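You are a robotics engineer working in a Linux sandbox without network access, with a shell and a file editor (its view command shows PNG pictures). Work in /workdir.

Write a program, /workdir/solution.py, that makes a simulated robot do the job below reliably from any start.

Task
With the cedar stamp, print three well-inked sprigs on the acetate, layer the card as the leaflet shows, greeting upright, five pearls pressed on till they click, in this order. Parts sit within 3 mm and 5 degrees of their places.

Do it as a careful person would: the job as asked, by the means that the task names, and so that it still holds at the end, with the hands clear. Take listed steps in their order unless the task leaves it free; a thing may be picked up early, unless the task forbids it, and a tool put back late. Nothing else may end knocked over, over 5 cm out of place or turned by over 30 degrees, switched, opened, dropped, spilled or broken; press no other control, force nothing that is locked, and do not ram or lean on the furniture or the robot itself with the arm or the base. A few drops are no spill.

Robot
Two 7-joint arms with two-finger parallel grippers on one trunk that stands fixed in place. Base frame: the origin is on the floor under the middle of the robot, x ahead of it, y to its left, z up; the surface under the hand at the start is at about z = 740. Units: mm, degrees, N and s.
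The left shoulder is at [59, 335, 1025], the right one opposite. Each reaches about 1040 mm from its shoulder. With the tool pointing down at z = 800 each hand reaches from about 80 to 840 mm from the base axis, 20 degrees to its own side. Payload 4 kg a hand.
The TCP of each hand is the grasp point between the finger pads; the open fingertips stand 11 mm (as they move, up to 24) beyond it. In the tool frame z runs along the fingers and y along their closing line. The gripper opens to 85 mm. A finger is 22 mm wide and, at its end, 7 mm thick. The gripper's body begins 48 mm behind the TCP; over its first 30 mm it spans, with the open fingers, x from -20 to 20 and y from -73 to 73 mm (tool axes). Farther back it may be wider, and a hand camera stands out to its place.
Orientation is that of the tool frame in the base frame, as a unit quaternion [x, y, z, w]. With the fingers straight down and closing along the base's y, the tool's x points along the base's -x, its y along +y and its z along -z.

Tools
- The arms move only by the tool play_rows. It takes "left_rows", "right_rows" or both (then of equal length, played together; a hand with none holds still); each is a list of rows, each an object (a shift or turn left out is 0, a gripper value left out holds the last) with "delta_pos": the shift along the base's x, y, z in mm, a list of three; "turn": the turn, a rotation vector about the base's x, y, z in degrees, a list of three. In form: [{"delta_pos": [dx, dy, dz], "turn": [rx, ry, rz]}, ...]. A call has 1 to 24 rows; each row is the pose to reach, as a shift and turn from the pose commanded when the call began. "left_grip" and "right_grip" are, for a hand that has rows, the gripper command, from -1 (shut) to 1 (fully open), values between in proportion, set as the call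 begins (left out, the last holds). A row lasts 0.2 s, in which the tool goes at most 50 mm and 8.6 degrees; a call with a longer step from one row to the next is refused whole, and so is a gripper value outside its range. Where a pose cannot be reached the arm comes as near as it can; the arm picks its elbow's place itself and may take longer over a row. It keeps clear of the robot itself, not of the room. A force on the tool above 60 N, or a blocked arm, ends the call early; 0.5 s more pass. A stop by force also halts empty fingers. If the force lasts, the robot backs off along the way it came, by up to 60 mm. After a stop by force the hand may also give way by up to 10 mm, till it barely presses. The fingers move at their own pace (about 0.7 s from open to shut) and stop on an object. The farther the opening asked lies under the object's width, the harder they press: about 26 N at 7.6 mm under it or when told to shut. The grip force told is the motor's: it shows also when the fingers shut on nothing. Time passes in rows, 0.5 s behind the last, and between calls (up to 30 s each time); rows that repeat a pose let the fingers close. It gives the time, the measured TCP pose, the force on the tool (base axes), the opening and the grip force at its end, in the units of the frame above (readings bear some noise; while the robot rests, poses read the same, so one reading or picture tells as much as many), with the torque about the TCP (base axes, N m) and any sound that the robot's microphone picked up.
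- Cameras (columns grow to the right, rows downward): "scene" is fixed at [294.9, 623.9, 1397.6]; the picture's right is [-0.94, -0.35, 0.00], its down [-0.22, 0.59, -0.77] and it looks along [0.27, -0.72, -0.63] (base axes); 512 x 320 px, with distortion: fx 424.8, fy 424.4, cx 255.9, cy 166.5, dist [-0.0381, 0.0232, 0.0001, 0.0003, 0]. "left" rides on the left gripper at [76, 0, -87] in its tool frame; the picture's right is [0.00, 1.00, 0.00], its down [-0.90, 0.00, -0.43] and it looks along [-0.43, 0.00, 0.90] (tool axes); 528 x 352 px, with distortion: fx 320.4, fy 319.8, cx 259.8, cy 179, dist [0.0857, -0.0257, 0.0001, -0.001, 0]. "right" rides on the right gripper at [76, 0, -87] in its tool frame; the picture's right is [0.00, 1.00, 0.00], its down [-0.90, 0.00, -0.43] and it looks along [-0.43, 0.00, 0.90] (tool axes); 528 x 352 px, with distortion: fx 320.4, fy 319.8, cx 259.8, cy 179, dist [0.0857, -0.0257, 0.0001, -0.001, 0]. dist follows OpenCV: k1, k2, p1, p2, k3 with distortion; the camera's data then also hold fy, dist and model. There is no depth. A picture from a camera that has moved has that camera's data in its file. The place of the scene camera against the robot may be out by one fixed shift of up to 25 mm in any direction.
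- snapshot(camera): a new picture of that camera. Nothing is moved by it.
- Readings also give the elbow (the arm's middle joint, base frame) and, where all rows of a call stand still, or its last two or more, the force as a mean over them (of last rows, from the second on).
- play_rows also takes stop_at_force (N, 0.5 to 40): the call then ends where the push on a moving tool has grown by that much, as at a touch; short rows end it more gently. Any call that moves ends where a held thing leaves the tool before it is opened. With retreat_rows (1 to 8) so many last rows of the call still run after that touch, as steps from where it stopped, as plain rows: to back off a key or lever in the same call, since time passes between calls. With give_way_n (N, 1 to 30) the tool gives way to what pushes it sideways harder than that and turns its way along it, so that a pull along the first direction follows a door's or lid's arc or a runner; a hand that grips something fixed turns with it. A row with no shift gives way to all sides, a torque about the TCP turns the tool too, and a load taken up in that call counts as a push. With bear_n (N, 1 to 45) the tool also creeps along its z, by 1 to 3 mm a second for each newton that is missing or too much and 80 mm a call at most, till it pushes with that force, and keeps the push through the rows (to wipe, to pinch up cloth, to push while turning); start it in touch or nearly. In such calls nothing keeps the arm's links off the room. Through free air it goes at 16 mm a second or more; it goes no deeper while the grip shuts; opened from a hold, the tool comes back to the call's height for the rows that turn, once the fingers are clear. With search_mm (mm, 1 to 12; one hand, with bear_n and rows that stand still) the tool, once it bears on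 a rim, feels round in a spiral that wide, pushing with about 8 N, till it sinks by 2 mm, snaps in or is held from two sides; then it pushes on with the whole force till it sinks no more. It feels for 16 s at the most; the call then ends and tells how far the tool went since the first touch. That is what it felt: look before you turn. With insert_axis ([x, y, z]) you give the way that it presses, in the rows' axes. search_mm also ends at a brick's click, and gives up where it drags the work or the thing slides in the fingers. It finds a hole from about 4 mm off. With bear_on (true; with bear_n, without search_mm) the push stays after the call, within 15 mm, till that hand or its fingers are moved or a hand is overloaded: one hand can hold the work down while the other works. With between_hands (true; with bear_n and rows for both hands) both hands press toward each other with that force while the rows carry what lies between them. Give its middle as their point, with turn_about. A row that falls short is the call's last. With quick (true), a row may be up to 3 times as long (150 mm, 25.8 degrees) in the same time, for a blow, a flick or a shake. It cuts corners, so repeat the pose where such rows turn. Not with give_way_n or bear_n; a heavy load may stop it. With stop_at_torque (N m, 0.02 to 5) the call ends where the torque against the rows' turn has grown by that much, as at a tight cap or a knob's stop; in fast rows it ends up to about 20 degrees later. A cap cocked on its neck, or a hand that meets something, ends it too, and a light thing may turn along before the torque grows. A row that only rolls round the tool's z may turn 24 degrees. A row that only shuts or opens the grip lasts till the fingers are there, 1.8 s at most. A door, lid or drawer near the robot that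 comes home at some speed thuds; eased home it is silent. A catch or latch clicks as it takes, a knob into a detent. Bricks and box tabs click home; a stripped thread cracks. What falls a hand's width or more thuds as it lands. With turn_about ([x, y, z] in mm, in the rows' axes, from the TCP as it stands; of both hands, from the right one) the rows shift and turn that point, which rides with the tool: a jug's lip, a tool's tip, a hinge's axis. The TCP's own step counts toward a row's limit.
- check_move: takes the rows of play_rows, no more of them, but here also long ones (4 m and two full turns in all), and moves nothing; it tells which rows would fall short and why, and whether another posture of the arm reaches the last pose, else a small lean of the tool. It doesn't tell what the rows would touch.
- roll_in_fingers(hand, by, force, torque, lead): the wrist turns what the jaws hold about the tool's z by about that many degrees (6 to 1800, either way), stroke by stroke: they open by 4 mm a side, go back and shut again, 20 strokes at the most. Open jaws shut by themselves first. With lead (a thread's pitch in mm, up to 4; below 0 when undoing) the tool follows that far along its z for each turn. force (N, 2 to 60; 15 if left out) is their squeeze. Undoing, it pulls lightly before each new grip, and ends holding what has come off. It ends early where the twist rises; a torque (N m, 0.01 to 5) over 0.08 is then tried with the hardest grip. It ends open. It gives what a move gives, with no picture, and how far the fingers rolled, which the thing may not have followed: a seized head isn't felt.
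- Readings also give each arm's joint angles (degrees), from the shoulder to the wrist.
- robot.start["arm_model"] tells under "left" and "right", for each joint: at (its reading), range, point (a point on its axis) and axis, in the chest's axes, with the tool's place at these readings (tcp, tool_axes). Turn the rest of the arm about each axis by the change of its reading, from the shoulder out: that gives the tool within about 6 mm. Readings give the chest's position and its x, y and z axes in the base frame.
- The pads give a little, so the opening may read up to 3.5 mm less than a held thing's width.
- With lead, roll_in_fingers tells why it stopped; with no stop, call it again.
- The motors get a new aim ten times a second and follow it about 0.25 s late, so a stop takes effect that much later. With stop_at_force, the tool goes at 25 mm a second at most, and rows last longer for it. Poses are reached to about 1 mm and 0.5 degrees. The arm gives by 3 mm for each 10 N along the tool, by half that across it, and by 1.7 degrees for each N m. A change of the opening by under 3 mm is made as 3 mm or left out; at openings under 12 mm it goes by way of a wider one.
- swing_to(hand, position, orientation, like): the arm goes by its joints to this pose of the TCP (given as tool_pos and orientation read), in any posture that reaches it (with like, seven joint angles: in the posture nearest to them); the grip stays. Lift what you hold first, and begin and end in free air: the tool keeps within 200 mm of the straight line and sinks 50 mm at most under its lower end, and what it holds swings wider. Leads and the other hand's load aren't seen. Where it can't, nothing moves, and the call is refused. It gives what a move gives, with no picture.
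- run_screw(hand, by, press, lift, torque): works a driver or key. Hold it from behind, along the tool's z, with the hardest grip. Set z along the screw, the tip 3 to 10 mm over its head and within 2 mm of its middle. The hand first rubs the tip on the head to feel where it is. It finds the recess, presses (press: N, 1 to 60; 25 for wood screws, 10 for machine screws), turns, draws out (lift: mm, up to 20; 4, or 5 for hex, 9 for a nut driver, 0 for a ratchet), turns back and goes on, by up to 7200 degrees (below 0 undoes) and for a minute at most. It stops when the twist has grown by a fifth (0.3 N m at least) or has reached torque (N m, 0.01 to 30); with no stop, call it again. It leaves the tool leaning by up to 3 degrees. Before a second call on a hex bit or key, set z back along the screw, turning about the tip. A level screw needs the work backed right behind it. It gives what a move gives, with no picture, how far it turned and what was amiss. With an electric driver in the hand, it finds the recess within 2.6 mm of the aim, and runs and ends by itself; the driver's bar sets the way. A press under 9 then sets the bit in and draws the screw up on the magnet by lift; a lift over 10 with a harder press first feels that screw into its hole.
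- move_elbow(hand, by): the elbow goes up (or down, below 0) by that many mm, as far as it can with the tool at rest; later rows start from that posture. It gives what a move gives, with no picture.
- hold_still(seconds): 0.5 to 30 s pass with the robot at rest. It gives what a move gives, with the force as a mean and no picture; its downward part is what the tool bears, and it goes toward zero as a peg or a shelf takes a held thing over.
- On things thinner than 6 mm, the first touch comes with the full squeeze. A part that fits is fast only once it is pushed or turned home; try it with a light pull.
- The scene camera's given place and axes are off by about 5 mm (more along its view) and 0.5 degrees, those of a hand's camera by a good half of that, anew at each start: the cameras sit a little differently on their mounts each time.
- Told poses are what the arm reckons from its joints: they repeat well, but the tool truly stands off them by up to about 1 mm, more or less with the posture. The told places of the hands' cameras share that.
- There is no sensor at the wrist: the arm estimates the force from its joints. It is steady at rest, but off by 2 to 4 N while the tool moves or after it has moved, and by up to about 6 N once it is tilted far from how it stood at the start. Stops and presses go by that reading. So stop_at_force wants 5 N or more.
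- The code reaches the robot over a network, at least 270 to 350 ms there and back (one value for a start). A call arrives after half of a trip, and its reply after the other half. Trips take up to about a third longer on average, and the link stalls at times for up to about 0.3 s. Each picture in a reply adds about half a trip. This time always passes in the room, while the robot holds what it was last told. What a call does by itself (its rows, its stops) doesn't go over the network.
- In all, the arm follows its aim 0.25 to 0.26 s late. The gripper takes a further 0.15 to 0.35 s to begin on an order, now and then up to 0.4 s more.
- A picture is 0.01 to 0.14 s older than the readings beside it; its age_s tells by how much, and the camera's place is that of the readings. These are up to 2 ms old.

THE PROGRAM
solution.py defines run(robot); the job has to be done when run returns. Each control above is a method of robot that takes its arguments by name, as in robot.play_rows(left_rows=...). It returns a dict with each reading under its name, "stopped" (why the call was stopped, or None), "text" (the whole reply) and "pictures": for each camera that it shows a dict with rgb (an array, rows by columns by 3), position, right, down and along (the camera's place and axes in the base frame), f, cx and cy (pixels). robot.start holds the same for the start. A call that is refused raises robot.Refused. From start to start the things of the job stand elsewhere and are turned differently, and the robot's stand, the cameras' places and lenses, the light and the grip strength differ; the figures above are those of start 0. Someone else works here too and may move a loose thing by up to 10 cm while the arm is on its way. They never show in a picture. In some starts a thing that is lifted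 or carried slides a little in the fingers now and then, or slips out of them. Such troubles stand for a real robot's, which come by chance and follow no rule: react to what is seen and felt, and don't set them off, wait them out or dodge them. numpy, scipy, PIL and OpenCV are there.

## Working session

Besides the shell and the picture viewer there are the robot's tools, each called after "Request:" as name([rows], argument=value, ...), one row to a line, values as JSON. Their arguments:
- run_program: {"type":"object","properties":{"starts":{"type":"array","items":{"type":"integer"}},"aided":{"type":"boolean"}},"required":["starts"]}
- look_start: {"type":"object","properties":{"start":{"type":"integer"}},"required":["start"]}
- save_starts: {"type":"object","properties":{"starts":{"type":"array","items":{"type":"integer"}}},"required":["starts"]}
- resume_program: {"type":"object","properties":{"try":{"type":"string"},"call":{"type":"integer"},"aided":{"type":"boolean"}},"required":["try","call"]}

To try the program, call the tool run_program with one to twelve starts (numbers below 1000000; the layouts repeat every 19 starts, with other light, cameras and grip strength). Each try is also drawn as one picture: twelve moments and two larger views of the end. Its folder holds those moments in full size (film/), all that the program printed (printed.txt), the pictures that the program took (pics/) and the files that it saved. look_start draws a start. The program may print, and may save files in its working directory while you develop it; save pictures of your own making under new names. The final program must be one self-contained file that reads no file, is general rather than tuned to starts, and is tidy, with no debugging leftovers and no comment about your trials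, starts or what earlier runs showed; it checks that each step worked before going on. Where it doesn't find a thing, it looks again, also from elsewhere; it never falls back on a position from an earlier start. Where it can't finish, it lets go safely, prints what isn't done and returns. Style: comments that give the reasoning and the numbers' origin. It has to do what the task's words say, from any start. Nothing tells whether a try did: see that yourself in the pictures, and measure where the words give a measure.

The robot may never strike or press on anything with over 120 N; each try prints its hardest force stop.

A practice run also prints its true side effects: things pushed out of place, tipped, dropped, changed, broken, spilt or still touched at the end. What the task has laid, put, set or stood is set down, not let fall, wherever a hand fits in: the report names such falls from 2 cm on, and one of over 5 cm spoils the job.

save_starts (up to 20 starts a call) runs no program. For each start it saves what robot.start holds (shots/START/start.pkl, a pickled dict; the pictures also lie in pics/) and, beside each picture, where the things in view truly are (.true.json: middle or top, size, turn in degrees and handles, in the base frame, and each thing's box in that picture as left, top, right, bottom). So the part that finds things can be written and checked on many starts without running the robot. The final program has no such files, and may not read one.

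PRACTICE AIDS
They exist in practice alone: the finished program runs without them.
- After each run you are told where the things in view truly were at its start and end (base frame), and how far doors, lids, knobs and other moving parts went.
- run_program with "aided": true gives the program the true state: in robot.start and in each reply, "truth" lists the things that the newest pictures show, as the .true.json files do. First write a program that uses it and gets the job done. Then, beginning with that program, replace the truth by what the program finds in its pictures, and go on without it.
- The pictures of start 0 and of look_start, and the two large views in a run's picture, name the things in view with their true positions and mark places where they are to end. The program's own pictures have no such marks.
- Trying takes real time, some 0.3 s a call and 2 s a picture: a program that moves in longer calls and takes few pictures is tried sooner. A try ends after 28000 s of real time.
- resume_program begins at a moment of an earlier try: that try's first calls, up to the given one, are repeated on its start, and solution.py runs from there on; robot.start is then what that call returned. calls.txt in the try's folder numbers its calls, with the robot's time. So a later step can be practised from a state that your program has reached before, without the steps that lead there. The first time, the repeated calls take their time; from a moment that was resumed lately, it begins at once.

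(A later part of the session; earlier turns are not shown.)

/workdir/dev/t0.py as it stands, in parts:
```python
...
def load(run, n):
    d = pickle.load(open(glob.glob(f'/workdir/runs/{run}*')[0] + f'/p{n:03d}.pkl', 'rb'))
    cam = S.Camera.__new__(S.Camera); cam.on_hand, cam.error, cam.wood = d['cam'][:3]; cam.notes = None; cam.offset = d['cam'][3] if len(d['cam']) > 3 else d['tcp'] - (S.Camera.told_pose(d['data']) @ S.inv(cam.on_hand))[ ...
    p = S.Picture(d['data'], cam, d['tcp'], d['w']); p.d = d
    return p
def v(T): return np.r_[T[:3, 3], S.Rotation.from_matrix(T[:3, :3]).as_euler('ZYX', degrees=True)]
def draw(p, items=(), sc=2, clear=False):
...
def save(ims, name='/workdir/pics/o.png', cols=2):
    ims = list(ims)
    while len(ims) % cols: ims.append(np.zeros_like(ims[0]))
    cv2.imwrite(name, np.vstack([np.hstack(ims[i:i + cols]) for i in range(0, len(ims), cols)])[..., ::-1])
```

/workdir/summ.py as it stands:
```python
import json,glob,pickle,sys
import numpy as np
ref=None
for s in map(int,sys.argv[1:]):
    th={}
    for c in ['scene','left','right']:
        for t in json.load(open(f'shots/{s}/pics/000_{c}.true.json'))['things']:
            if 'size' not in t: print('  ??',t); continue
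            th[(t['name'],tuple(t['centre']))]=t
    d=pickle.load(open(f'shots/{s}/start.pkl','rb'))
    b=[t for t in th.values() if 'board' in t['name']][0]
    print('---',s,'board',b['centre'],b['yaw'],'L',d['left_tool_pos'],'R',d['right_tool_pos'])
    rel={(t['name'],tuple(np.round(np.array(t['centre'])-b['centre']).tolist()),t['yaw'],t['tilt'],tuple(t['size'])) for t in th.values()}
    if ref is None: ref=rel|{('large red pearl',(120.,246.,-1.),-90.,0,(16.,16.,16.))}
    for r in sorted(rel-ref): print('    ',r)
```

```bash
cd /workdir && cat src/e.py
```

```text
# ---------------------------------------------------------------- the job

# From the leaflet, bottom layer first: x on the card, and the height of the underside.
LAYERS = [(GREEN_BAND, 52.5, 0), (RED_BAND, -46.5, 0), (WINDOW, 0, 5), (GOLD_FRAME, 0, 14),
          (HOLLY, 56, 18), (GREETING, -56, 18)]
PINS = PEGS[:2] + [(56, 0)] + PEGS[2:]  # the third is the holly's own
# The leaflet draws the sprigs at (25, +-26), turned by 127 degrees, and at (-9, 0). There the
# stamp's block would land on the window's rim; these are the nearest places that leave it
# 2 mm, and that keep the prints as far apart as drawn.
SPRIGS = [(23, 21.3, -106), (-13, 0, 0), (23, -21.3, 106)]
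FILM, FELT = 1, 10                      # the film's top over the window's underside; the felt's over the tin
BOARD_HALF, WALL_X = (175, 310), 165    # the board and its rear wall, from the card's middle
HOVER = 55                              # from this far over a grip the camera sees the whole thing
LAYER_SQUEEZE = 15                      # N; the holly band begins to buckle at about 24
# Where else to try when a hole misses its peg: rings round the aim, finer than the play.
RETRIES = [(0, 0)] * 2 + [(radius * np.cos(angle), radius * np.sin(angle))
                          for radius, count in ((0.7, 4), (1.4, 8)) for angle in np.arange(count) * 2 * np.pi / count]
# A pearl finds its pin from 1 mm off. It is seen aslant, so most of its error lies along the hand's x.
PEARL_RETRIES = [(0, 0)] + [(sign * x, y) for x, y in ((1.2, 0), (2.4, 0), (0.6, 1.1), (0.6, -1.1), (1.8, 1.1),
                                                       (1.8, -1.1), (3.6, 0)) for sign in (1, -1)]


@dataclass
class Plan:
    cost: float
    arm: Arm = None
    grip: np.ndarray = None   # the hand's pose in the thing's frame
    goals: list = None        # the poses that the thing is to be taken to


def grips_on(shape):
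    """Yields (x, y, yaw, cost) for the ways to take a shape from above."""
    if shape is PEARL:
        for yaw in range(0, 360, 15):
            yield 0, 0, yaw, 0
    elif shape is STAMP:
        for yaw in (0, 180):
            yield 0, 0, yaw, 0
    else:  # across a band, or across one of a frame's four rims; at the middle it hangs level
        middle = (shape.half_x + shape.window) / 2 if shape.window else 0
        for rim, along, yaw in itertools.product(range(4 if shape.window else 1), (0, -9, 9, -18, 18), (-90, 90)):
            x, y, _ = carry(pose(yaw=90 * rim), (middle, along, 0))
            yield x, y, yaw + 90 * rim, abs(along) / 15 + rim % 2 / 2


@functools.cache
def leaning_grips(shape, toppled):
    """All hand poses on a shape, and their costs.

    The far row is out of reach with the fingers straight down, so the hand may lean. A lean
    about the closing line keeps the pads upright; any other is a last resort.
    """
    # The tips over the underside: clear of the window's rim when printing, of the top bands
    # under a pearl, and of the film. Other layers are covered over their whole edge.
    lift = 0.5 if toppled else {STAMP: 12, PEARL: 2, WINDOW: 2.3}.get(shape)
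    rolls = (0,) if shape in (PEARL, STAMP) else (0, -5, 5, -10, 10)
    grips, costs = [], []
    for (x, y, yaw, cost), lean, roll in itertools.product(grips_on(shape), range(-24, 25, 4), rolls):
        corner = 9 * abs(np.sin(np.radians(lean))) + shape.width / 2 * abs(np.sin(np.radians(roll)))
        z = (lift + corner if lift else -0.5) - shape.thick
        grip = pose(x, y, z, yaw, lean, roll) @ pose(z=tip_length(shape.width))
        if not toppled or yaw % 180 == 0:  # a toppled pearl is taken by its flanks
            grips.append(inv(ON_ITS_SIDE) @ grip if toppled else grip)
            costs.append(cost + abs(lean) / 12 + (lean / 14) ** 2 + abs(roll) / 1.5)
    return np.array(grips), np.array(costs)


def any_turn(frame, after=np.eye(4)):
    """Choices of goals for a pearl, whose turn does not matter."""
    return [[frame @ pose(yaw=yaw) @ after] for yaw in range(0, 360, 15)]


class Job:
    def __init__(self, robot):
        self.arms = [Arm(robot, "left"), Arm(robot, "right")]
        self.card = Thing(CARD, pose(620, 0, 740 + BOARD_THICK + CARD_THICK))  # only where to look first
        self.board = shifted(self.card.frame, z=-CARD_THICK)  # its top, under the card's nest
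        self.things = [self.card]
        self.strength = None  # the hardest squeeze, known from the first grip on the stamp
        self.snags = []       # where fingertips have come down on something
        self.label = None     # the picture on the held stamp
        self.first_hold = None
        self.to_do = ["the sprigs"] + [f"the {shape.name}" for shape, *_ in LAYERS] + ["the pearls"]

    def run(self):
        self.get_bearings()
        self.print_sprigs()
        self.done()
        for layer in LAYERS:
            self.lay(*layer)
            self.done()
        self.set_pearls()
        self.done()

    def done(self):
        print("done:", self.to_do.pop(0))

    # ---- looking

    def over_board(self, height):
        return self.board[2, 3] + height

    def ground(self, x, y):
        """The height of the board or the table."""
        return self.over_board(0 if in_box(carry(inv(self.board), (x, y, 0)), 0, 0, *BOARD_HALF) else -BOARD_THICK)

    def floor(self, thing, x, y):
        """The height of what a thing would lie on at a place."""
        heights = [self.ground(x, y)]
        for other in self.things:
            if thing.fallen and other.known and other is not thing and other.shape is not PEARL:
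                top = other.frame[2, 3]
                local = carry(inv(other.frame), (x, y, top))
                if other.shape.face(local):
                    heights.append(top + FELT * (other.shape is PAD))
                elif other.shape is WINDOW and in_box(local, 0, 0, WINDOW.window, WINDOW.window):
                    heights.append(top - WINDOW.thick + FILM)
        return max(heights)

    def thing(self, shape):
        return next(thing for thing in self.things if thing.shape is shape)

    def pearls(self):
        return [thing for thing in self.things if thing.shape is PEARL]

    def take_over(self, arm):
        """One arm works at a time; the other waits at its side."""
        for other in self.arms:
            if other is not arm:
                other.park()

    def view_from(self, arm, station):
        self.take_over(arm)
        arm.travel(station, self.over_board(100), 85)
        return arm.look()

    def get_bearings(self):
        for arm in self.arms:
            arm.unfold()
        views = []
        for arm in self.arms:  # two pictures of each half of the table
            pair = [self.view_from(arm, pose(620, arm.side * 200, 980, arm.side * 90)),
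                    self.view_from(arm, pose(640, arm.side * 150, 980, 180, 10))]
            arm.camera.learn_wood(pair)
            views += pair
        if not any(self.spot(self.card, picture, 300) for picture in views[::-1]):
            self.search(self.card)
        for arm in self.arms[::-1]:
            self.calibrate_on_card(arm)
        for shape in [STAMP, PAD] + [layer[0] for layer in LAYERS] + [PEARL] * len(PINS):
            thing = Thing(shape, self.board)
            any(self.spot(thing, picture, 550) for picture in views)
            self.things.append(thing)

    def calibrate_on_card(self, arm):
        """The cameras sit up to 6 mm off their told places. Four views of the pegs give that
        error, a touch gives the card's height, and the pictures give its printed notes."""
        for height in (100, 115):
            pictures, fits = [], []
            self.board = levelled(self.card.frame, self.over_board(0))
            for yaw in (270, 180, 90, 30):
                picture = self.view_from(arm, self.board @ pose(z=CARD_THICK + height, yaw=arm.side * yaw) @ pose(8))
                for fit in itertools.islice(recognise(picture, self.card, 30, self.ground), 1):
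                    pictures.append(picture)
                    fits.append(fit)
            if len(fits) < 3:
                self.search(self.card)
                continue
            over = levelled(fits[-1].frame) @ pose(z=tip_length(0), yaw=arm.side * 90)
            arm.move(shifted(over, z=45), opening=0)
            arm.move(shifted(over, z=11))
            if arm.lower(shifted(over, z=-11)):
                raise Trouble("the card is not where it was seen")
            top = arm.pose[2, 3] - tip_length(0)
            arm.rise(70, 25)
            card = calibrate(pictures, fits, top)
            if card.match > 0.75:
                self.card.frame, self.board = card.frame, shifted(card.frame, z=-CARD_THICK)
                frames = [fit_outline([picture], CARD, card.frame, [1, 1, 1, 0.1, 0.1, 1], (2, 1.5, 1)).frame
                          for picture in pictures]
                arm.camera.notes = Pattern.learn(pictures, frames, 58, 62, 11)
                return
        raise Trouble(f"the {arm.name} camera cannot make out the card's pegs")

    def spot(self, thing, picture, span, seen=0.6):
        """Updates a thing's pose from a picture; False if the picture does not show it."""
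        unmoved = thing.known and not thing.toppled and refine([picture], thing.shape, thing.frame, seen, thing.fallen)
        fits = [unmoved] if unmoved else recognise(picture, thing, span, functools.partial(self.floor, thing), seen)
        if thing.shape is PEARL:  # the nearest that is not in line with one of the others
            others = [other.frame for other in self.pearls() if other.known and other is not thing]
            fits = sorted((fit for fit in fits
                           if all(gap(picture.at_height(fit.frame, other[2, 3]), other)[0] > 14 for other in others)),
                          key=lambda fit: gap(fit.frame, thing.frame)[0])
        for fit in fits:
            thing.frame, thing.known = fit.frame, True
            return True
        return False

    def look_closer(self, thing, pictures):
        """One picture leaves a thing's height unsure by 4 mm; two from different heights tell it."""
        if thing.shape.holes:
            fit = fit_outline(pictures, thing.shape, thing.frame, [4, 4, 5, 4, 4, 2], (3, 1.5, 1, 1))
            fit = fit if fit.match > 0.65 else None
        else:
            fit = refine(pictures if thing.fallen else pictures[-1:], thing.shape, thing.frame, 0.2, thing.fallen)
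        thing.known = bool(fit)
        if fit:
            thing.frame = levelled(fit.frame) if tilt_of(fit.frame) < 1.5 else fit.frame
        return thing.known

    def search(self, thing):
        """Looks along the table, first near where a thing was last, then from the other side."""
        thing.known = False
        x, middle, z = self.board[:3, 3] + (0, 0, 180)
        for turn in (90, 270):
            for y in sorted(middle + np.arange(-440, 441, 110), key=lambda y: abs(y - thing.frame[1, 3])):
                arm = self.arms[int(y < 0)]
                station = pose(x, y, z, arm.side * turn)
                if np.isfinite(arm.strain(station)) and self.spot(thing, self.view_from(arm, station), 650):
                    return
        raise Trouble(f"the {thing.shape.name} is nowhere to be seen")

    def track_card(self, picture):
        """The card has 1 mm of play in its nest, so its notes are read anew before each step."""
        fit = picture.camera.notes.fit([picture], levelled(self.card.frame), [2, 2, 1, 0.1, 0.1, 1])
        if fit.seen > 0.06:
            self.card.frame = fit.frame
        return fit.seen > 0.06

    def measure_hold(self, arm, picture):
        """Updates the held thing's pose in the hand; False if it cannot be made out."""
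        shape, fits = arm.held.shape, []
        # The pads leave it free to slide along x and z and to turn about y.
        middle = pose(z=3 - tip_length(arm.opening))
        for x, z, pitch in itertools.product((0, -6, 6), (0, -5), (0, -7, 7, -15, 15)):
            guess = picture.hand @ middle @ pose(x, 0, z, 0, pitch) @ inv(middle) @ arm.hold
            if shape is STAMP:
                fit = self.label.fit([picture], guess, [3, 1, 3, 1, 3, 2])
            elif shape is PEARL:
                fit = fit_outline([picture], shape, guess, [2, 2, 0.7, 0.3, 0.3, 0.1], (3, 1.5, 1))
            else:  # one picture tells its height worse than the two before the grip did
                fit = fit_outline([picture], replace(shape, half_x=shape.half_x - shape.squash / 2), guess,
                                  [4, 3, 0.3, 2, 3, 3], (4, 2, 1, 1), inv(arm.hold) @ middle)
            if fit.seen > 0.2 and fit.match > 0.6:  # a slide has to be borne out clearly
                fits.append((fit.match - 0.15 * bool(x or z or pitch), fit.frame))
                if fits[-1][0] > 0.7:
                    break
        if fits:
            arm.hold = inv(picture.hand) @ max(fits, key=lambda scored: scored[0])[1]
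        return bool(fits)

    # ---- taking and putting down

    def plan(self, thing, choices):
        """The best arm and grip for a thing. Each choice is a list of poses to take it to."""
        grips, costs = leaning_grips(thing.shape, thing.toppled)
        resting = thing.frame if tilt_of(thing.frame) > 4 else levelled(thing.frame)
        costs = costs + self.crowding(thing, resting @ grips)
        best = Plan(np.inf)
        for arm in self.arms:
            taking = costs + arm.strain(shifted(resting @ grips, z=HOVER))
            for goals in choices:
                total = taking + sum(arm.strain(shifted(goal @ grips, z=25)) for goal in goals)
                if thing.shape is PEARL and not thing.toppled:  # with the camera over the card, to read its notes
                    eyes = goals[0] @ grips @ arm.camera.on_hand
                    total = total + norm(eyes[:, :2, 3] - self.card.frame[:2, 3], axis=1) / 60
                if total.min() < best.cost:
                    best = Plan(total.min(), arm, grips[total.argmin()], goals)
        return best

    def crowding(self, thing, hands):
        """A cost for hand poses whose open fingers would come down on something else."""
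        width = thing.shape.width
        tips = [(x, side * (width / 2 + y), -tip_length(width), 1) for x in (-11, 0, 11) for side in (-1, 1) for y in (3, 10, 18)]
        points = np.einsum("nij,kj->nki", hands, tips)[..., :3]
        blocked = carry(inv(self.board), points)[..., 0] > WALL_X
        for other in self.things:
            if other.known and other is not thing:
                local = carry(inv(other.footing), points)
                blocked |= other.shape.face(local, 2) & (local[..., 2] < (FELT if other.shape is PAD else 0))
        snagged = sum((norm(points - snag, axis=2) < 6).any(1) for snag in self.snags)
        return 4 * blocked.any(1) + 10 * blocked.mean(1) + 3 * snagged

    def over_ground(self, hand, width):
        """A hand pose, raised if need be to keep the fingertips off the board or table."""
        corners = carry(hand, list(itertools.product((-9, 9), (-width / 2, width / 2), [-tip_length(width)])))
        return shifted(hand, z=max(0, *(self.ground(x, y) + 0.5 - z for x, y, z in corners)))

    def pick(self, thing, aims):
        """Takes a thing and lifts it a little. Returns the plan that it went by.

        aims() gives lists of choices for the thing as it lies; the first within reach is taken.
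        """
        shape = thing.shape
        for _ in range(8):
            if not thing.known:
                self.search(thing)
            plan = next((plan for choices in aims() if (plan := self.plan(thing, choices)).arm), None)
            if not plan:
                raise Trouble(f"the {shape.name} lies out of reach")
            arm, expected = plan.arm, thing.frame
            self.take_over(arm)
            arm.travel(shifted(expected @ plan.grip, z=HOVER), self.over_board(80), shape.width + 12)
            pictures = [arm.look()]
            thing.known = self.spot(thing, pictures[0], 130, 0.45)
            if not thing.known or (np.array(gap(expected, thing.frame)) > (10, 25 if thing.toppled else 10)).any():
                continue
            arm.move(shifted(thing.frame @ plan.grip, z=min(shape.thick + 12, 20)), 15)
            if self.look_closer(thing, pictures + [arm.look()]) and self.close_on(arm, thing, plan.grip):
                arm.rise(12, 4)
                return plan
            arm.rise(HOVER)
        raise Trouble(f"the {shape.name} could not be gripped")

    def close_on(self, arm, thing, grip):
        shape = thing.shape
        target = self.over_ground(thing.frame @ grip, shape.width)
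        arm.settle(shifted(target, z=min(shape.thick + 6, 18)), tolerance=0.8)
        arm.lower(target, 1.5)
        if arm.pose[2, 3] - target[2, 3] < 2:  # a tip may stand on a rail, but not on the thing
            if arm.take(shape.width, LAYER_SQUEEZE / self.strength if shape.holes else 1):
                arm.held, arm.hold = thing, inv(arm.pose) @ thing.frame
                thing.home = thing.frame if thing.home is None else thing.home
                self.strength = self.strength or arm.squeeze
                return True
            arm.grip(shape.width + 12)
        self.snags += [carry(target, (0, side * (shape.width / 2 + 10), -tip_length(shape.width))) for side in (-1, 1)]
        return False

    def bring(self, arm, frame, clearance):
        """Carries the held thing to a pose, with its underside that far over the board."""
        target = frame @ inv(arm.hold)
        arm.travel(target, target[2, 3] + self.over_board(clearance) + arm.held.shape.thick - frame[2, 3])

    def put_down(self, arm, frame):
        """Feels for the floor from 14 mm up, as the thing may have slid down in the fingers."""
        shape = arm.held.shape
        self.bring(arm, shifted(frame, z=14), 26 if shape is STAMP else 48)
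        arm.lower(shifted(frame @ inv(arm.hold), z=-9))
        arm.let_go(12)
        arm.rise(HOVER)

    def give_up(self):
        for arm in self.arms:
            if arm.held:
                arm.lower(shifted(arm.pose, z=-70), 2)
                arm.let_go()
                arm.rise(HOVER)

    # ---- printing

    def print_sprigs(self):
        stamp, window, pad = self.thing(STAMP), self.thing(WINDOW), self.thing(PAD)
        left = [pose(x, y, FILM + STAMP.thick - WINDOW.thick, yaw) for x, y, yaw in SPRIGS]

        def aims():
            home = [stamp.frame if stamp.home is None else stamp.home]
            sprigs = [] if stamp.fallen else [window.frame @ place for place in left]
            return [[home + sprigs], [home + sprigs[:1]]]

        for _ in range(10):
            for thing in (window, pad):
                if not thing.known:
                    self.search(thing)
            try:
                arm = self.pick(stamp, aims).arm
                # After a fall it may sit askew in the fingers, so it is first put back.
                if not stamp.fallen and self.learn_label(arm):
                    while left and self.ink(arm, pad) and self.press_sprig(arm, window, left[0]):
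                        left.pop(0)
                self.put_down(arm, stamp.home)
                stamp.frame, stamp.fallen = stamp.home, False
                if not left:
                    return
            except Dropped as trouble:
                print(trouble)
        raise Trouble("the stamp could not be brought to print")

    def learn_label(self, arm):
        """Measures the stamp in the hand, and keeps its top's picture to notice any sliding."""
        picture = arm.look()
        fit = refine([picture], STAMP, picture.hand @ arm.hold)
        if fit:
            arm.hold = self.first_hold = inv(picture.hand) @ fit.frame
            self.label = Pattern.learn([picture], [fit.frame], 18, 14, 9)
        return bool(fit)

    def aim_stamp(self, arm, thing, place):
        """Brings the stamp to 16 mm over a pose on a thing, looking there for both. Returns the
        hand's pose at contact, or None if the thing is gone or the stamp has slid too far."""
        for _ in range(3):
            expected = thing.frame
            if not np.isfinite(arm.strain(expected @ place @ inv(arm.hold))):
                return None
            self.bring(arm, shifted(expected @ place, z=16), 26)
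            picture = arm.look()
            if not self.measure_hold(arm, picture) or max(gap(self.first_hold, arm.hold)) > 3.5:
                return None
            picture.hide(carry(picture.hand @ arm.hold, list(itertools.product((-21, 21), (-19, 19), (0, -STAMP.thick)))))
            thing.known = self.spot(thing, picture, 130, 0.3)
            if not thing.known:
                return None
            if max(gap(expected, thing.frame)) < 8:
                return thing.frame @ place @ inv(arm.hold)
        return None

    def ink(self, arm, pad):
        """Ink builds up dab by dab; four at 14 N fill the die without blotting it."""
        top = FELT + STAMP.thick
        turns = [pose(z=top, yaw=yaw) for yaw in (0, 90, 180, 270)]
        place = min(turns, key=lambda place: arm.strain(pad.frame @ place @ inv(arm.hold))
                    + abs(arm.coordinates(pad.frame @ place @ inv(arm.hold))[5] - arm.coordinates(arm.pose)[5]) / 180)
        contact = self.aim_stamp(arm, pad, place)
        if contact is None:
            return False
        for along in (-9, -3, 3, 9):
            dab = shifted(contact, *(along * pad.frame[:3, 1]))
            arm.move(shifted(dab, z=5))
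            if arm.lower(shifted(dab, z=-9)) or arm.pose[2, 3] - dab[2, 3] > 4:
                pad.known = False
                return False
            arm.bear(min(14, 0.6 * self.strength), 1.6)
            arm.rise(10, 7)
        return True

    def press_sprig(self, arm, window, place):
        """One print: 16 N for 4 s is firm, yet under the 22 N that slide the stamp in the fingers."""
        for inward in (0, 0.08):
            contact = self.aim_stamp(arm, window, shifted(place, *(-inward * place[:2, 3])))
            if contact is None:
                return False
            arm.settle(shifted(contact, z=11), tolerance=0.6)
            if arm.lower(shifted(contact, z=-9)):
                break
            if arm.pose[2, 3] - contact[2, 3] < 2:  # on the rim, the block would stand 3 mm higher
                arm.bear(min(16, 0.65 * self.strength), 4.8)
                arm.rise(22, 4)
                return True
        window.known = False
        return False

    # ---- layers

    def lay(self, shape, x, level):
        thing, place = self.thing(shape), pose(x, 0, level + shape.thick)
        for _ in range(8):
            try:
                arm = self.pick(thing, lambda: [[[self.card.frame @ place]]]).arm
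                origin = thing.frame
                if not self.thread(arm, x, level):
                    self.put_down(arm, origin)
                    continue
            except Dropped as trouble:
                print(trouble)
                continue
            arm.let_go()
            if self.is_seated(arm, thing, place):
                return
            thing.fallen = True
        raise Trouble(f"the {shape.name} does not go down on its pegs")

    def thread(self, arm, x, level):
        """Lowers the held layer over its pegs. A hole that is more than its play off catches on
        the peg's shoulder; the layer is then lifted, measured again and tried a little aside."""
        shape = arm.held.shape

        def at(z, aside=(0, 0)):
            return self.card.frame @ pose(x + aside[0], aside[1], z + shape.thick)

        def height():
            return (inv(self.card.frame) @ arm.pose @ arm.hold)[2, 3] - shape.thick

        self.bring(arm, at(PIN_TOP + 6), CARD_THICK + PIN_TOP + 8)
        for aside in RETRIES:
            picture = arm.look()
            if not (self.measure_hold(arm, picture) and self.track_card(picture)):
                return False
            to_hand, holes = inv(arm.hold), carry(arm.hold, [(*hole, 0) for hole in shape.holes])
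            arm.settle(at(PIN_TOP + 4, aside) @ to_hand, holes, 1)
            if arm.lower(at(SHOULDER + 2.5, aside) @ to_hand):
                arm.settle(at(SHOULDER + 2.5, aside) @ to_hand, holes)
                arm.lower(at(SHOULDER - 4, aside) @ to_hand, 0.8)
                if height() < SHOULDER - 2 and self.hangs_level(arm):
                    arm.lower(shifted(arm.pose, z=level - 2 - height()))
                    if height() < level + 3.5:  # a fingertip may land first
                        return True
            arm.rise(PIN_TOP + 6 - height(), 3)
        return False

    def hangs_level(self, arm):
        """A layer that catches at one end tips in the fingers before the arm feels it."""
        self.measure_hold(arm, arm.look())
        return np.ptp(carry(arm.pose @ arm.hold, [(*hole, 0) for hole in arm.held.shape.holes])[:, 2]) < 2.8

    def is_seated(self, arm, thing, place):
        """Looks twice on the way up. The task allows 3 mm; no corner may be off by more than 2.5."""
        pictures = []
        for _ in range(2):
            arm.rise(HOVER / 2)
            pictures.append(arm.look())
        self.track_card(pictures[-1])
        goal = thing.frame = self.card.frame @ place
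        corners = list(itertools.product((-thing.shape.half_x, thing.shape.half_x), (-56, 56), [0]))
        return self.look_closer(thing, pictures) and abs(carry(thing.frame, corners) - carry(goal, corners)).max() < 2.5

    # ---- pearls

    def set_pearls(self):
        pearls, missing = self.pearls(), 0
        holly = inv(self.card.frame) @ self.thing(HOLLY).frame
        # The pin that is hardest to reach comes first, and gets the handiest pearl.
        for x, y in sorted(PINS, key=lambda pin: (-pin[0], pin[1])):
            place = pose(*((x, y) if y else holly[:2, 3]), SHOULDER + PEARL_HIGH)
            pearl = min(pearls, key=lambda thing: (not thing.known, self.plan(thing, any_turn(self.card.frame @ place)).cost))
            pearls.remove(pearl)
            try:
                self.set_pearl(pearl, place)
            except Trouble as trouble:
                print(trouble)
                self.give_up()
                missing += 1
        if missing:
            raise Trouble(f"{missing} of the pearls are not on")

    def set_pearl(self, pearl, place):
        spare = self.thing(WINDOW).home  # the board is flat and free there
        spare = levelled(spare, self.ground(*spare[:2, 3]) + PEARL_HIGH)

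        def aims():
            if not pearl.toppled:
                return [any_turn(self.card.frame @ place), any_turn(spare)]
            # Let go within 30 degrees of upright, it rights itself. Else it is laid handier first.
            return [any_turn(spare, pose(pitch=-tilt)) for tilt in (15, 30)] + [any_turn(spare, ON_ITS_SIDE)]

        for _ in range(10):
            try:
                plan = self.pick(pearl, aims)
                arm, goal = plan.arm, plan.goals[0]
                if gap(goal, spare)[0] > 20:
                    origin = pearl.frame
                    if self.press_pearl(arm, place @ pose(yaw=yaw_of(goal) - yaw_of(self.card.frame))):
                        arm.let_go()
                        arm.rise(HOVER)
                        pearl.frame = self.card.frame @ place
                        return
                    goal = origin
                self.put_down(arm, goal)
                pearl.known, pearl.fallen = False, True
            except Dropped as trouble:
                print(trouble)
        raise Trouble("a pearl does not click onto its pin")

    def press_pearl(self, arm, place):
        """A pearl slides freely over its pin and clicks at 6 to 10 N. Off centre it stands on
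        the pin's tip, 8 mm higher; it is then tried a little aside."""
        rise = PIN_TOP - SHOULDER

        def hand_at(height, aside=(0, 0)):
            hand = self.card.frame @ pose(z=height) @ place @ inv(arm.hold)
            return shifted(hand, *carry(pose(yaw=yaw_of(hand)), (*aside, 0)))

        self.bring(arm, self.card.frame @ pose(z=rise + 12) @ place, 48)
        for aside in PEARL_RETRIES:
            if abs(arm.opening - PEARL.width) > 1.2:  # it has slid down to its dome, or sits askew
                return False
            picture = arm.look()
            self.measure_hold(arm, picture)
            self.track_card(picture)
            arm.settle(hand_at(rise + 6, aside), [arm.hold[:3, 3]])
            arm.heard = ""
            arm.lower(hand_at(-2, aside), 0.8)
            height = arm.pose[2, 3] - hand_at(0)[2, 3]
            for force in (13, 19, 26) if height < rise - 2.5 else ():
                arm.lower(shifted(arm.pose, z=-force * 0.8), force / 22, force)
                if "snap" in arm.heard or "click" in arm.heard:
                    return True
            arm.rise(hand_at(rise + 8)[2, 3] - arm.pose[2, 3], 4)
            if height > rise + 2.5:  # it hangs lower in the fingers than it was thought to
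                return False
        return False


def run(robot):
    job = Job(robot)
    try:
        job.run()
    except (Trouble, robot.Refused) as trouble:
        print(f"{trouble}; not done: {', '.join(job.to_do)}")
        job.give_up()
    for arm in job.arms:
        arm.park()
```

```bash
cd /workdir && cat dev/hook.py dev/x_drop.py dev/summ.py dev/t0.py dev/sub.py; ls runs | tail -20
```

```text
# ======================= development wrapper
import pickle as _pk, time as _time, traceback as _tb
np.set_printoptions(suppress=True, precision=2, linewidth=200)
_log = open('dev.log', 'w'); _st = {'n': 0, 'truth': None, 'calls': 0, 'clock': 0}
def _L(*a): print(f"[{_st['calls']} t{_st['clock']:.0f}]", *a, file=_log, flush=True)
_KEY = {'card back':'card back','green band':'green spacer','red band':'red ribbon','acetate window':'acetate','gold frame':'gold','holly band':'holly','greeting band':'greeting','stamp':'stamp','ink pad':'ink pad','pearl':'pearl'}
def _tr(shape, T):
    c = [t for t in _st['truth'] or [] if _KEY[shape.name] in t['name']]
    if not c: return ''
    t = min(c, key=lambda t: norm(np.array(t['centre'][:2]) - T[:2, 3]))
    return f"TRUE {t['centre']} y{t['yaw']+90} t{t['tilt']} z{t['foot_top_z']}"
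class _R:
    def __init__(s, r): s.r = r; s.start = r.start; s.Refused = r.Refused
    def __getattr__(s, k):
        def f(**kw):
            o = getattr(s.r, k)(**kw); _st['calls'] += 1
            if o.get('truth'): _st['truth'] = o['truth']
            _st['clock'] = o.get('clock', _st['clock']); _st['o'] = o
            if k == 'play_rows':
                h = 'left' if 'left_rows' in kw else 'right'
                ex = [l[:150] for l in o['text'].split('\n') if not l.startswith(('left_', 'right_', 'chest', 'clock')) and 'joints allow' not in l]
                _L('  .', h[0], len(kw[h + '_rows']), {a: b for a, b in kw.items() if 'rows' not in a} or '', o[h + '_tool_pos'], 'F', o[h + '_contact_force'], 'w', o[h + '_grip_width'], o[h + '_finger_force'], 'J7', o[h + '_joint angles'][6], ex or '')
            return o
        return f
_look = Arm.look
def _look2(s):
    p = _look(s); _st['n'] += 1
    _pk.dump({'data': _st['o']['pictures'][s.name], 'arm': s.name, 'tcp': s.pose[:3, 3], 'w': s.opening, 'cam': (s.camera.on_hand, s.camera.error, s.camera.wood, s.camera.offset), 'held': s.held and s.held.shape.name, 'hold': s.hold, 'truth': _st['o'].get('truth'), 'card': _st['job'].card.frame, 'things': [(t.shape.name, t.frame, t.known, t.fallen) for t in _st['job'].things]}, open(f"p{_st['n']:03d}.pkl", 'wb'))
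    _L('look', _st['n'], s.name); return p
Arm.look = _look2
def _wrap(cls, name, after):
    g = getattr(cls, name)
    def f(s, *a, **k):
        r = g(s, *a, **k); m = after(s, r, *a, **k)
        if m: _L(name, m)
        return r
    setattr(cls, name, f)
_last = {}
def _keep(name, owner=None):
    g = getattr(owner, name) if owner else globals()[name]
    def f(*a, **k):
        r = g(*a, **k); _last[name] = r; _last['n' + name] = _last.get('n' + name, 0) + 1; return r
    setattr(owner, name, f) if owner else globals().__setitem__(name, f)
_keep('fit_outline'); _keep('fit', Pattern)
def _q(n): f = _last.get(n); return f'm{f.match:.2f} s{f.seen:.2f}' if f else ''
def _v(T): return np.r_[T[:3, 3], Rotation.from_matrix(T[:3, :3]).as_euler('ZYX', degrees=True)]
_wrap(Job, 'get_bearings', lambda s, r: str([(t.shape.name) for t in s.things if not t.known]) + ' unknown')
_wrap(Job, 'view_from', lambda s, r, *a: None)
_wrap(Job, 'spot', lambda s, r, th, p, span, *a: (r or span < 200) and f"{th.shape.name} {r} {_v(th.frame)} {_q('fit' if th.shape is STAMP else 'fit_outline')} {_tr(th.shape, th.frame)}")
_wrap(Job, 'calibrate_on_card', lambda s, r, arm: f"{arm.name} err {arm.camera.error} card {_v(s.card.frame)} wood {np.exp(arm.camera.wood)} spots {len(arm.camera.notes.spots)}")
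_wrap(Job, 'track_card', lambda s, r, p: f"{r} {_v(s.card.frame)} {_q('fit')} {_tr(CARD, s.card.frame)}")
_wrap(Job, 'measure_hold', lambda s, r, arm, p: f"{arm.held.shape.name} {r} {_v(arm.hold)} {_q('fit' if arm.held.shape is STAMP else 'fit_outline')} n{_last.get('nfit_outline')} at {_v(p.hand @ arm.hold)[:4]} {_tr(arm.held.shape, p.hand @ arm.hold)}")
_wrap(Job, 'plan', lambda s, r, th, c: r.arm and (th.shape is not PEARL or th.toppled) and f"{th.shape.name} {r.arm.name} {_v(r.grip)}")
_wrap(Job, 'pick', lambda s, r, th, c: f"{th.shape.name} {r.arm.name} hold {_v(r.arm.hold)} sq {r.arm.squeeze}")
_wrap(Job, 'look_closer', lambda s, r, th, ps: f"{th.shape.name} {r} {_v(th.frame)} {_q('fit' if th.shape is STAMP else 'fit_outline')} {_tr(th.shape, th.frame)}")
_wrap(Job, 'is_seated', lambda s, r, p, th, pl: f"{th.shape.name} {r} {_v(inv(s.card.frame @ pl) @ th.frame)} {_q('fit_outline')} {_tr(th.shape, th.frame)}")
for _n in ('hangs_level', 'thread', 'press_pearl', 'ink', 'press_sprig', 'learn_label'): _wrap(Job, _n, lambda s, r, *a: f"=> {r}")
_wrap(Job, 'search', lambda s, r, th: 'SEARCHED ' + th.shape.name)
_init = Job.__init__
def _init2(s, r): _st['job'] = s; _init(s, r)
Job.__init__ = _init2
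_DROP = {}; _dropped = {}; _rng = np.random.default_rng()
_play = Arm.play
def _play2(s, frames, opening=None, guard=None):
    if s.held and not guard and opening is None and s.held.shape.name in _DROP and gap(s.pose, frames[-1])[0] > 8:
        p, most = _DROP[s.held.shape.name]
        hit = np.nonzero(_rng.random(len(frames)) < p)[0]
        if len(hit) and _dropped.get(id(s.held), 0) < most:
            _dropped[id(s.held)] = _dropped.get(id(s.held), 0) + 1; k = int(hit[0]); t = s.held
            if k > 1: _play(s, frames[:k - 1])
            try: _play(s, frames[max(k - 1, 0):k + 2], s.opening + 5); _play(s, [s.pose])
            finally: _L('FORCED DROP', t.shape.name, _v(s.pose @ s.hold))
    return _play(s, frames, opening, guard)
Arm.play = _play2
_run = run
def run(robot):
    try: _run(_R(robot))
    except Exception: _L(_tb.format_exc()); raise
    _L('END cpu', _time.process_time())
_DROP.update({'stamp': (0.04, 2), 'green band': (0.2, 1), 'red band': (0.2, 1), 'acetate window': (0.2, 1), 'gold frame': (0.2, 1), 'holly band': (0.25, 1), 'greeting band': (0.25, 1), 'pearl': (0.12, 1)})
import sys, re, glob
for d in sys.argv[1:]:
  for d in sorted(glob.glob(f'/workdir/runs/{d}*')):
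    L = open(d + '/dev.log').read().split('\n')
    pr = [l for l in open(d + '/printed.txt').read().split('\n') if l and not l.startswith('done:')]
    ev = [l for l in L if '  . ' not in l]
    def c(k): return sum(k in l for l in ev)
    print('==', d.split('/')[-1], ev[-2][:40], f"picks {c('] pick ')} holds {c('measure_hold')} tracks {c('track_card')} searches {c('SEARCHED')}", pr)
    for l in ev:
        m = re.search(r' m(\d\.\d\d) s', l)
        if 'False' in l or 'None' in l or 'SEARCHED' in l or 'Error' in l or ("unknown" in l and '[] unk' not in l) or (m and float(m[1]) < 0.78 and ('measure_hold' in l or 'is_seated' in l)): print('  ', l[:200])
    for l in L:
        if '  . ' in l and ('reach' in l or 'thud' in l or 'left the' in l or 'above 60' in l or 'blocked' in l or 'leaves' in l): print('  ', l[:260])
import sys, pickle, types, glob, numpy as np, cv2
np.set_printoptions(suppress=True, precision=2, linewidth=200)
S = types.ModuleType('S'); sys.modules['S'] = S
exec(compile(''.join(open(f).read() for f in sorted(glob.glob('/workdir/src/[a-g].py'))), 'S', 'exec'), S.__dict__)
SH = {s.name: s for s in vars(S).values() if isinstance(s, S.Slab)}
def load(run, n):
    d = pickle.load(open(glob.glob(f'/workdir/runs/{run}*')[0] + f'/p{n:03d}.pkl', 'rb'))
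    cam = S.Camera.__new__(S.Camera); cam.on_hand, cam.error, cam.wood = d['cam'][:3]; cam.notes = None; cam.offset = d['cam'][3] if len(d['cam']) > 3 else d['tcp'] - (S.Camera.told_pose(d['data']) @ S.inv(cam.on_hand))[:3, 3]
    p = S.Picture(d['data'], cam, d['tcp'], d['w']); p.d = d
    return p
def v(T): return np.r_[T[:3, 3], S.Rotation.from_matrix(T[:3, :3]).as_euler('ZYX', degrees=True)]
def draw(p, items=(), sc=2, clear=False):
    im = cv2.resize(p.d['data']['rgb'], None, fx=sc, fy=sc, interpolation=cv2.INTER_CUBIC).copy()
    if clear:
        m = cv2.resize(p.clear, None, fx=sc, fy=sc, interpolation=cv2.INTER_NEAREST) == 0
        im[m] = im[m] * 0.6 + np.array([0, 0, 90])
    for shape, T, col in items:
        o = shape.outline(S.carry(S.inv(T), p.eye[:3, 3]))
        for q in p.project(S.carry(T, o[:, 0])): cv2.circle(im, tuple(np.round((q + .5) * sc - .5).astype(int).tolist()), 1, col, -1)
    return im
def save(ims, name='/workdir/pics/o.png', cols=2):
    ims = list(ims)
    while len(ims) % cols: ims.append(np.zeros_like(ims[0]))
    cv2.imwrite(name, np.vstack([np.hstack(ims[i:i + cols]) for i in range(0, len(ims), cols)])[..., ::-1])
def sub(f, a, b):
    f = '/workdir/' + f; s = open(f).read(); assert s.count(a) == 1, (f, s.count(a), a); open(f, 'w').write(s.replace(a, b))
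def between(f, a, b, new):
    f = '/workdir/' + f; s = open(f).read(); assert s.count(a) == 1, (f, s.count(a), a); i = s.index(a); j = s.index(b, i + 1) if b else len(s)
    open(f, 'w').write(s[:i] + new + s[j:])
016_start3
017_start1
017_start2
018_start1
019_start1
019_start2
019_start3
019_start4
020_start2
020_start5
020_start6
020_start7
020_start8
020_start9
021_start7
022_start3
023_start3
024_start3
025_start10
025_start11
```

```bash
cd /workdir && tail -40 runs/025_start10/dev.log | cut -c1-220; cat runs/025_start10/printed.txt
```

```text
[50 t117] calibrate_on_card left err [ 0.38  2.25  3.6  -0.25  0.06  0.02] card [620.1  -40.45 750.7   -0.07   0.     0.  ] wood [155.45 141.6  117.58] spots 122
[50 t117] spot ink pad True [565.82 337.82 744.72  -0.05  -0.04   0.16] m1.00 s1.00 
[50 t117] spot green band True [ 738.55 -240.87  758.56   -0.92    1.97   -1.41] m0.75 s1.00 TRUE [738.0, -240.0, 757.0] y0.0 t0 z[755.0, 760.0]
[50 t117] spot red band True [ 660.39 -241.68  756.65   -0.44    0.27   -0.86] m0.97 s1.00 TRUE [660.0, -240.0, 757.0] y0.0 t0 z[755.0, 760.0]
[50 t117] spot acetate window True [540.29 159.15 754.12  -0.22  -0.38   0.12] m1.00 s0.66 TRUE [540.0, 160.0, 750.0] y0.0 t0 z[746.0, 755.0]
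[50 t117] spot gold frame True [ 539.88 -240.66  757.02   -0.34    0.03    0.01] m1.00 s1.00 TRUE [540.0, -240.0, 757.0] y0.0 t0 z[755.0, 759.0]
[50 t117] spot holly band True [743.11 -43.14 751.44  -0.1   -0.16   0.19] m1.00 s0.67 TRUE [742.0, -40.0, 761.0] y0.0 t0 z[755.0, 767.0]
[50 t117] spot pearl True [675.51 147.42 761.68   0.    -0.01   0.  ] m1.00 s1.00 TRUE [675.0, 148.0, 754.0] y0.0 t0 z[746.0, 762.0]
[50 t117] spot pearl True [740.11 147.24 761.69  -0.     0.    -0.  ] m1.00 s1.00 TRUE [740.0, 148.0, 754.0] y0.0 t0 z[746.0, 762.0]
[50 t117] spot pearl True [740.2  205.17 761.7    0.     0.     0.  ] m1.00 s1.00 TRUE [740.0, 206.0, 754.0] y0.0 t0 z[746.0, 762.0]
[50 t117] spot pearl True [675.42  89.53 761.69   0.     0.    -0.01] m1.00 s1.00 TRUE [675.0, 90.0, 754.0] y0.0 t0 z[746.0, 762.0]
[50 t117] spot pearl True [740.39  89.57 761.69  -0.    -0.    -0.  ] m1.00 s1.00 TRUE [740.0, 90.0, 754.0] y0.0 t0 z[746.0, 762.0]
[50 t117] get_bearings ['stamp', 'greeting band'] unknown
[51 t137]   . l 12  [451.4, 410.1, 1001.1] F [-1.5, 0.0, -0.1] w 0.0 13.6 J7 103.2 
[52 t141]   . r 12 {'right_grip': 1.0} [619.9, -39.9, 925.0] F [1.2, -3.0, -0.1] w 85.2 0.0 J7 59.4 
[53 t141] look 18 right
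[54 t145]   . r 4 {'right_grip': 1.0} [620.0, -150.0, 926.5] F [-0.2, -1.7, 1.1] w 85.2 0.0 J7 68.1 
[55 t145] look 19 right
[56 t151]   . r 8  [450.0, -411.4, 1000.7] F [-0.8, -2.3, 0.3] w 85.2 0.1 J7 100.2 
[57 t155]   . l 12 {'left_grip': 1.0} [619.1, 70.4, 926.4] F [-1.3, -0.9, -0.6] w 85.2 0.0 J7 65.1 
[58 t155] look 20 left
[59 t160]   . l 4 {'left_grip': 1.0} [620.5, 179.3, 924.7] F [-0.9, -1.6, 0.1] w 85.2 0.1 J7 75.3 
[60 t160] look 21 left
[60 t160] spot stamp True [670.18 214.32 769.26 -89.63  -0.04  -0.  ] m1.00 s1.00 TRUE [670.0, 215.0, 758.0] y0.0 t0 z[746.0, 770.0]
[60 t160] search SEARCHED stamp
[60 t160] plan stamp left [  0.     0.    11.18 180.     0.     0.  ]
[61 t165]   . l 4 {'left_grip': 0.12941176470588234} [670.6, 214.3, 835.1] F [-0.3, -0.5, -0.6] w 48.0 0.0 J7 79.4 
[62 t165] look 22 left
[62 t165] spot stamp True [669.94 214.94 769.   -89.2   -0.09  -0.01] m1.00 s1.00 TRUE [670.0, 215.0, 758.0] y0.0 t0 z[746.0, 770.0]
[63 t167]   . l 3  [669.4, 214.5, 800.9] F [-0.4, -0.7, 0.2] w 48.0 0.1 J7 78.7 
[64 t167] look 23 left
[64 t167] look_closer stamp True [670.04 215.58 768.67 -89.22   0.     0.  ] m1.00 s1.00 TRUE [670.0, 215.0, 758.0] y0.0 t0 z[746.0, 770.0]
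[65 t169]   . l 1  [669.9, 215.9, 797.6] F [-1.2, -1.7, 0.7] w 48.0 0.0 J7 78.7 
[66 t172]   . l 12 {'stop_at_force': 6} [669.8, 214.9, 779.3] F [-1.3, -0.7, 0.2] w 48.0 0.2 J7 78.7 
[67 t174]   . l 1 {'left_grip': -1.0} [670.1, 215.1, 779.9] F [-1.4, -0.8, -0.1] w 36.0 25.4 J7 78.7 
[68 t175]   . l 3  [670.1, 215.1, 792.1] F [-1.4, -1.3, -0.9] w 36.0 0.0 J7 78.7 
[69 t176]   . l 2  [670.2, 215.1, 831.6] F [-1.1, -1.2, -0.7] w 0.0 20.0 J7 78.8 ['stopped in row 2 (left hand): the held thing left the tool; the commanded pose is now the measured one']
[70 t178]   . l 1  [669.5, 215.0, 845.1] F [-1.4, -0.6, -1.8] w 0.0 19.5 J7 78.7 
[71 t180]   . l 8  [449.6, 410.5, 999.7] F [-0.4, -0.6, 0.2] w 0.0 18.8 J7 102.3 
[71 t180] END cpu 31.276111813
the stamp slipped out of the fingers
the left arm cannot get to [670. 215. 846.]; not done: the sprigs, the green band, the red band, the acetate window, the gold frame, the holly band, the greeting band, the pearls
```

```bash
cd /workdir && grep -n -B2 -A2 "left the tool" runs/0[12]*/dev.log | cut -c1-230 | head -70
```

```text
runs/019_start1/dev.log-439-[313 t541]   . r 1  [676.4, -92.5, 804.7] F [-0.2, -1.7, 1.3] w 34.5 0.2 J7 68.2 
runs/019_start1/dev.log-440-[314 t543]   . r 7 {'stop_at_force': 6} [676.1, -91.9, 794.7] F [-0.3, -0.3, 0.7] w 34.5 0.0 J7 68.1 
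runs/019_start1/dev.log:441:[315 t545]   . r 1 {'right_grip': -0.6210542398777692} [676.9, -92.0, 797.6] F [-0.2, -0.8, 1.5] w 16.3 0.1 J7 68.1 ['stopped in row 1 (right hand): the held thing left the tool; the commanded pose is n
runs/019_start1/dev.log-442-[316 t547]   . r 1 {'right_grip': -0.19294117647058828} [676.9, -92.0, 797.5] F [-0.3, -0.5, 0.3] w 34.5 0.1 J7 68.1 
runs/019_start1/dev.log-443-[317 t548]   . r 4  [677.1, -92.0, 852.7] F [-0.1, -2.2, -0.2] w 34.5 0.1 J7 68.0 
--
runs/019_start1/dev.log-451-[322 t553]   . r 1  [676.3, -92.1, 804.8] F [0.4, 0.2, 1.1] w 34.5 0.0 J7 67.9 
runs/019_start1/dev.log-452-[323 t555]   . r 7 {'stop_at_force': 6} [676.0, -92.3, 794.5] F [-0.1, -0.2, 1.3] w 34.5 0.0 J7 67.6 
runs/019_start1/dev.log:453:[324 t557]   . r 1 {'right_grip': -0.6210542398777692} [676.9, -91.9, 797.6] F [-1.0, 0.3, 1.4] w 16.3 0.0 J7 67.6 ['stopped in row 1 (right hand): the held thing left the tool; the commanded pose is no
runs/019_start1/dev.log-454-[325 t558]   . r 1 {'right_grip': -0.19294117647058828} [676.9, -91.9, 797.5] F [-1.1, 0.3, 0.6] w 34.5 0.2 J7 67.6 
runs/019_start1/dev.log-455-[326 t560]   . r 4  [677.0, -92.1, 853.3] F [-0.4, -0.8, -1.9] w 34.5 0.1 J7 67.5 
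--
runs/020_start6/dev.log-187-[146 t303]   . r 3  [738.0, -192.0, 791.4] F [0.5, 0.0, -0.3] w 30.1 16.8 J7 79.8 
runs/020_start6/dev.log-188-[146 t303] pick green band right hold [  0.25   0.47 -18.44  90.09   0.08  -3.97] sq 16.8
runs/020_start6/dev.log:189:[147 t304]   . r 1  [739.0, -191.6, 814.0] F [0.7, 1.6, 0.5] w 25.7 0.1 J7 79.6 ['stopped in row 1 (right hand): the held thing left the tool; the commanded pose is now the measured one']
runs/020_start6/dev.log-190-[148 t305]   . r 1  [739.0, -191.4, 846.8] F [1.5, 0.9, 0.7] w 25.7 0.2 J7 79.4 
runs/020_start6/dev.log-191-[149 t307]   . r 5 {'right_grip': 1.0} [618.6, -211.3, 925.3] F [0.7, 0.3, 0.7] w 85.2 0.1 J7 76.2 
--
runs/025_start10/dev.log-87-[67 t174]   . l 1 {'left_grip': -1.0} [670.1, 215.1, 779.9] F [-1.4, -0.8, -0.1] w 36.0 25.4 J7 78.7 
runs/025_start10/dev.log-88-[68 t175]   . l 3  [670.1, 215.1, 792.1] F [-1.4, -1.3, -0.9] w 36.0 0.0 J7 78.7 
runs/025_start10/dev.log:89:[69 t176]   . l 2  [670.2, 215.1, 831.6] F [-1.1, -1.2, -0.7] w 0.0 20.0 J7 78.8 ['stopped in row 2 (left hand): the held thing left the tool; the commanded pose is now the measured one']
runs/025_start10/dev.log-90-[70 t178]   . l 1  [669.5, 215.0, 845.1] F [-1.4, -0.6, -1.8] w 0.0 19.5 J7 78.7 
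runs/025_start10/dev.log-91-[71 t180]   . l 8  [449.6, 410.5, 999.7] F [-0.4, -0.6, 0.2] w 0.0 18.8 J7 102.3 
```

```bash
cd /workdir && grep -n -A60 "FORCED" runs/025_start11/dev.log | cut -c1-200 | grep -v "  \. " | head -50; grep -n -B8 "FORCED" runs/025_start11/dev.log | cut -c1-220; cat runs/025_start11/printed.txt
```

```text
83:[63 t147] FORCED DROP stamp [565.47 387.78 795.99 -89.89   0.33  -0.07]
86-[66 t151] look 20 left
88-[68 t155] look 21 left
90-[70 t161] look 22 left
92-[72 t164] look 23 left
94-[74 t168] look 24 left
97-[77 t177] look 25 right
99-[79 t181] look 26 right
101-[81 t187] look 27 right
103-[83 t192] look 28 right
107-[87 t204] look 29 left
109-[89 t208] look 30 left
111-[91 t213] look 31 left
113-[93 t218] look 32 left
115-[95 t222] look 33 left
120-[100 t241] look 34 right
122-[102 t244] look 35 right
124-[104 t247] look 36 right
126-[106 t250] look 37 right
129-[108 t258] END cpu 53.780606521
75-[58 t141]   . l 1 {'left_grip': -1.0} [670.0, 265.8, 780.2] F [0.4, 0.7, -0.1] w 36.0 23.7 J7 78.6 
76-[59 t142]   . l 3  [669.2, 265.5, 792.1] F [0.0, 1.0, 0.0] w 36.0 23.7 J7 78.6 
77-[59 t142] pick stamp left hold [  -0.07    0.39  -10.95 -179.97    0.32    0.  ] sq 23.7
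78-[60 t142] look 19 left
79-[60 t142] learn_label => True
80-[61 t144]   . l 1  [669.2, 265.5, 807.7] F [1.1, 0.9, -1.6] w 36.0 24.3 J7 78.6 
81-[62 t145]   . l 3  [607.1, 337.9, 807.3] F [0.9, -0.5, -0.1] w 36.0 23.8 J7 85.3 
82-[63 t147]   . l 2 {'left_grip': -0.03529411764705881} [565.9, 387.5, 807.3] F [0.7, 0.6, 0.4] w 40.7 0.0 J7 90.8 
83:[63 t147] FORCED DROP stamp [565.47 387.78 795.99 -89.89   0.33  -0.07]
the stamp slipped out of the fingers
the stamp is nowhere to be seen; not done: the sprigs, the green band, the red band, the acetate window, the gold frame, the holly band, the greeting band, the pearls
```

```bash
cd /workdir/dev && cat > t1.py <<'E'
from t0 import *
ps=[load('025_start11',n) for n in (20,21,22,29)]
for p in ps: print(v(p.hand), [ (t['centre'],t['yaw'],t['tilt'],t['foot_top_z']) for t in p.d['truth'] if 'stamp' in t['name']])
save([draw(p,sc=1.5) for p in ps])
E
python t1.py
```

```text
[620.38 340.41 925.09  89.71  -0.08  -0.06] [([626.0, 363.0, 758.0], -59.0, 90, [740.0, 776.0])]
[619.99 450.04 926.02  90.07  -0.1   -0.06] [([626.0, 363.0, 758.0], -59.0, 90, [740.0, 776.0])]
[619.54 229.86 926.44  90.16  -0.05   0.43] [([626.0, 363.0, 758.0], -59.0, 90, [740.0, 776.0])]
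[619.91 339.46 925.63 -89.83   0.11  -0.02] [([626.0, 363.0, 758.0], -59.0, 90, [740.0, 776.0])]
```

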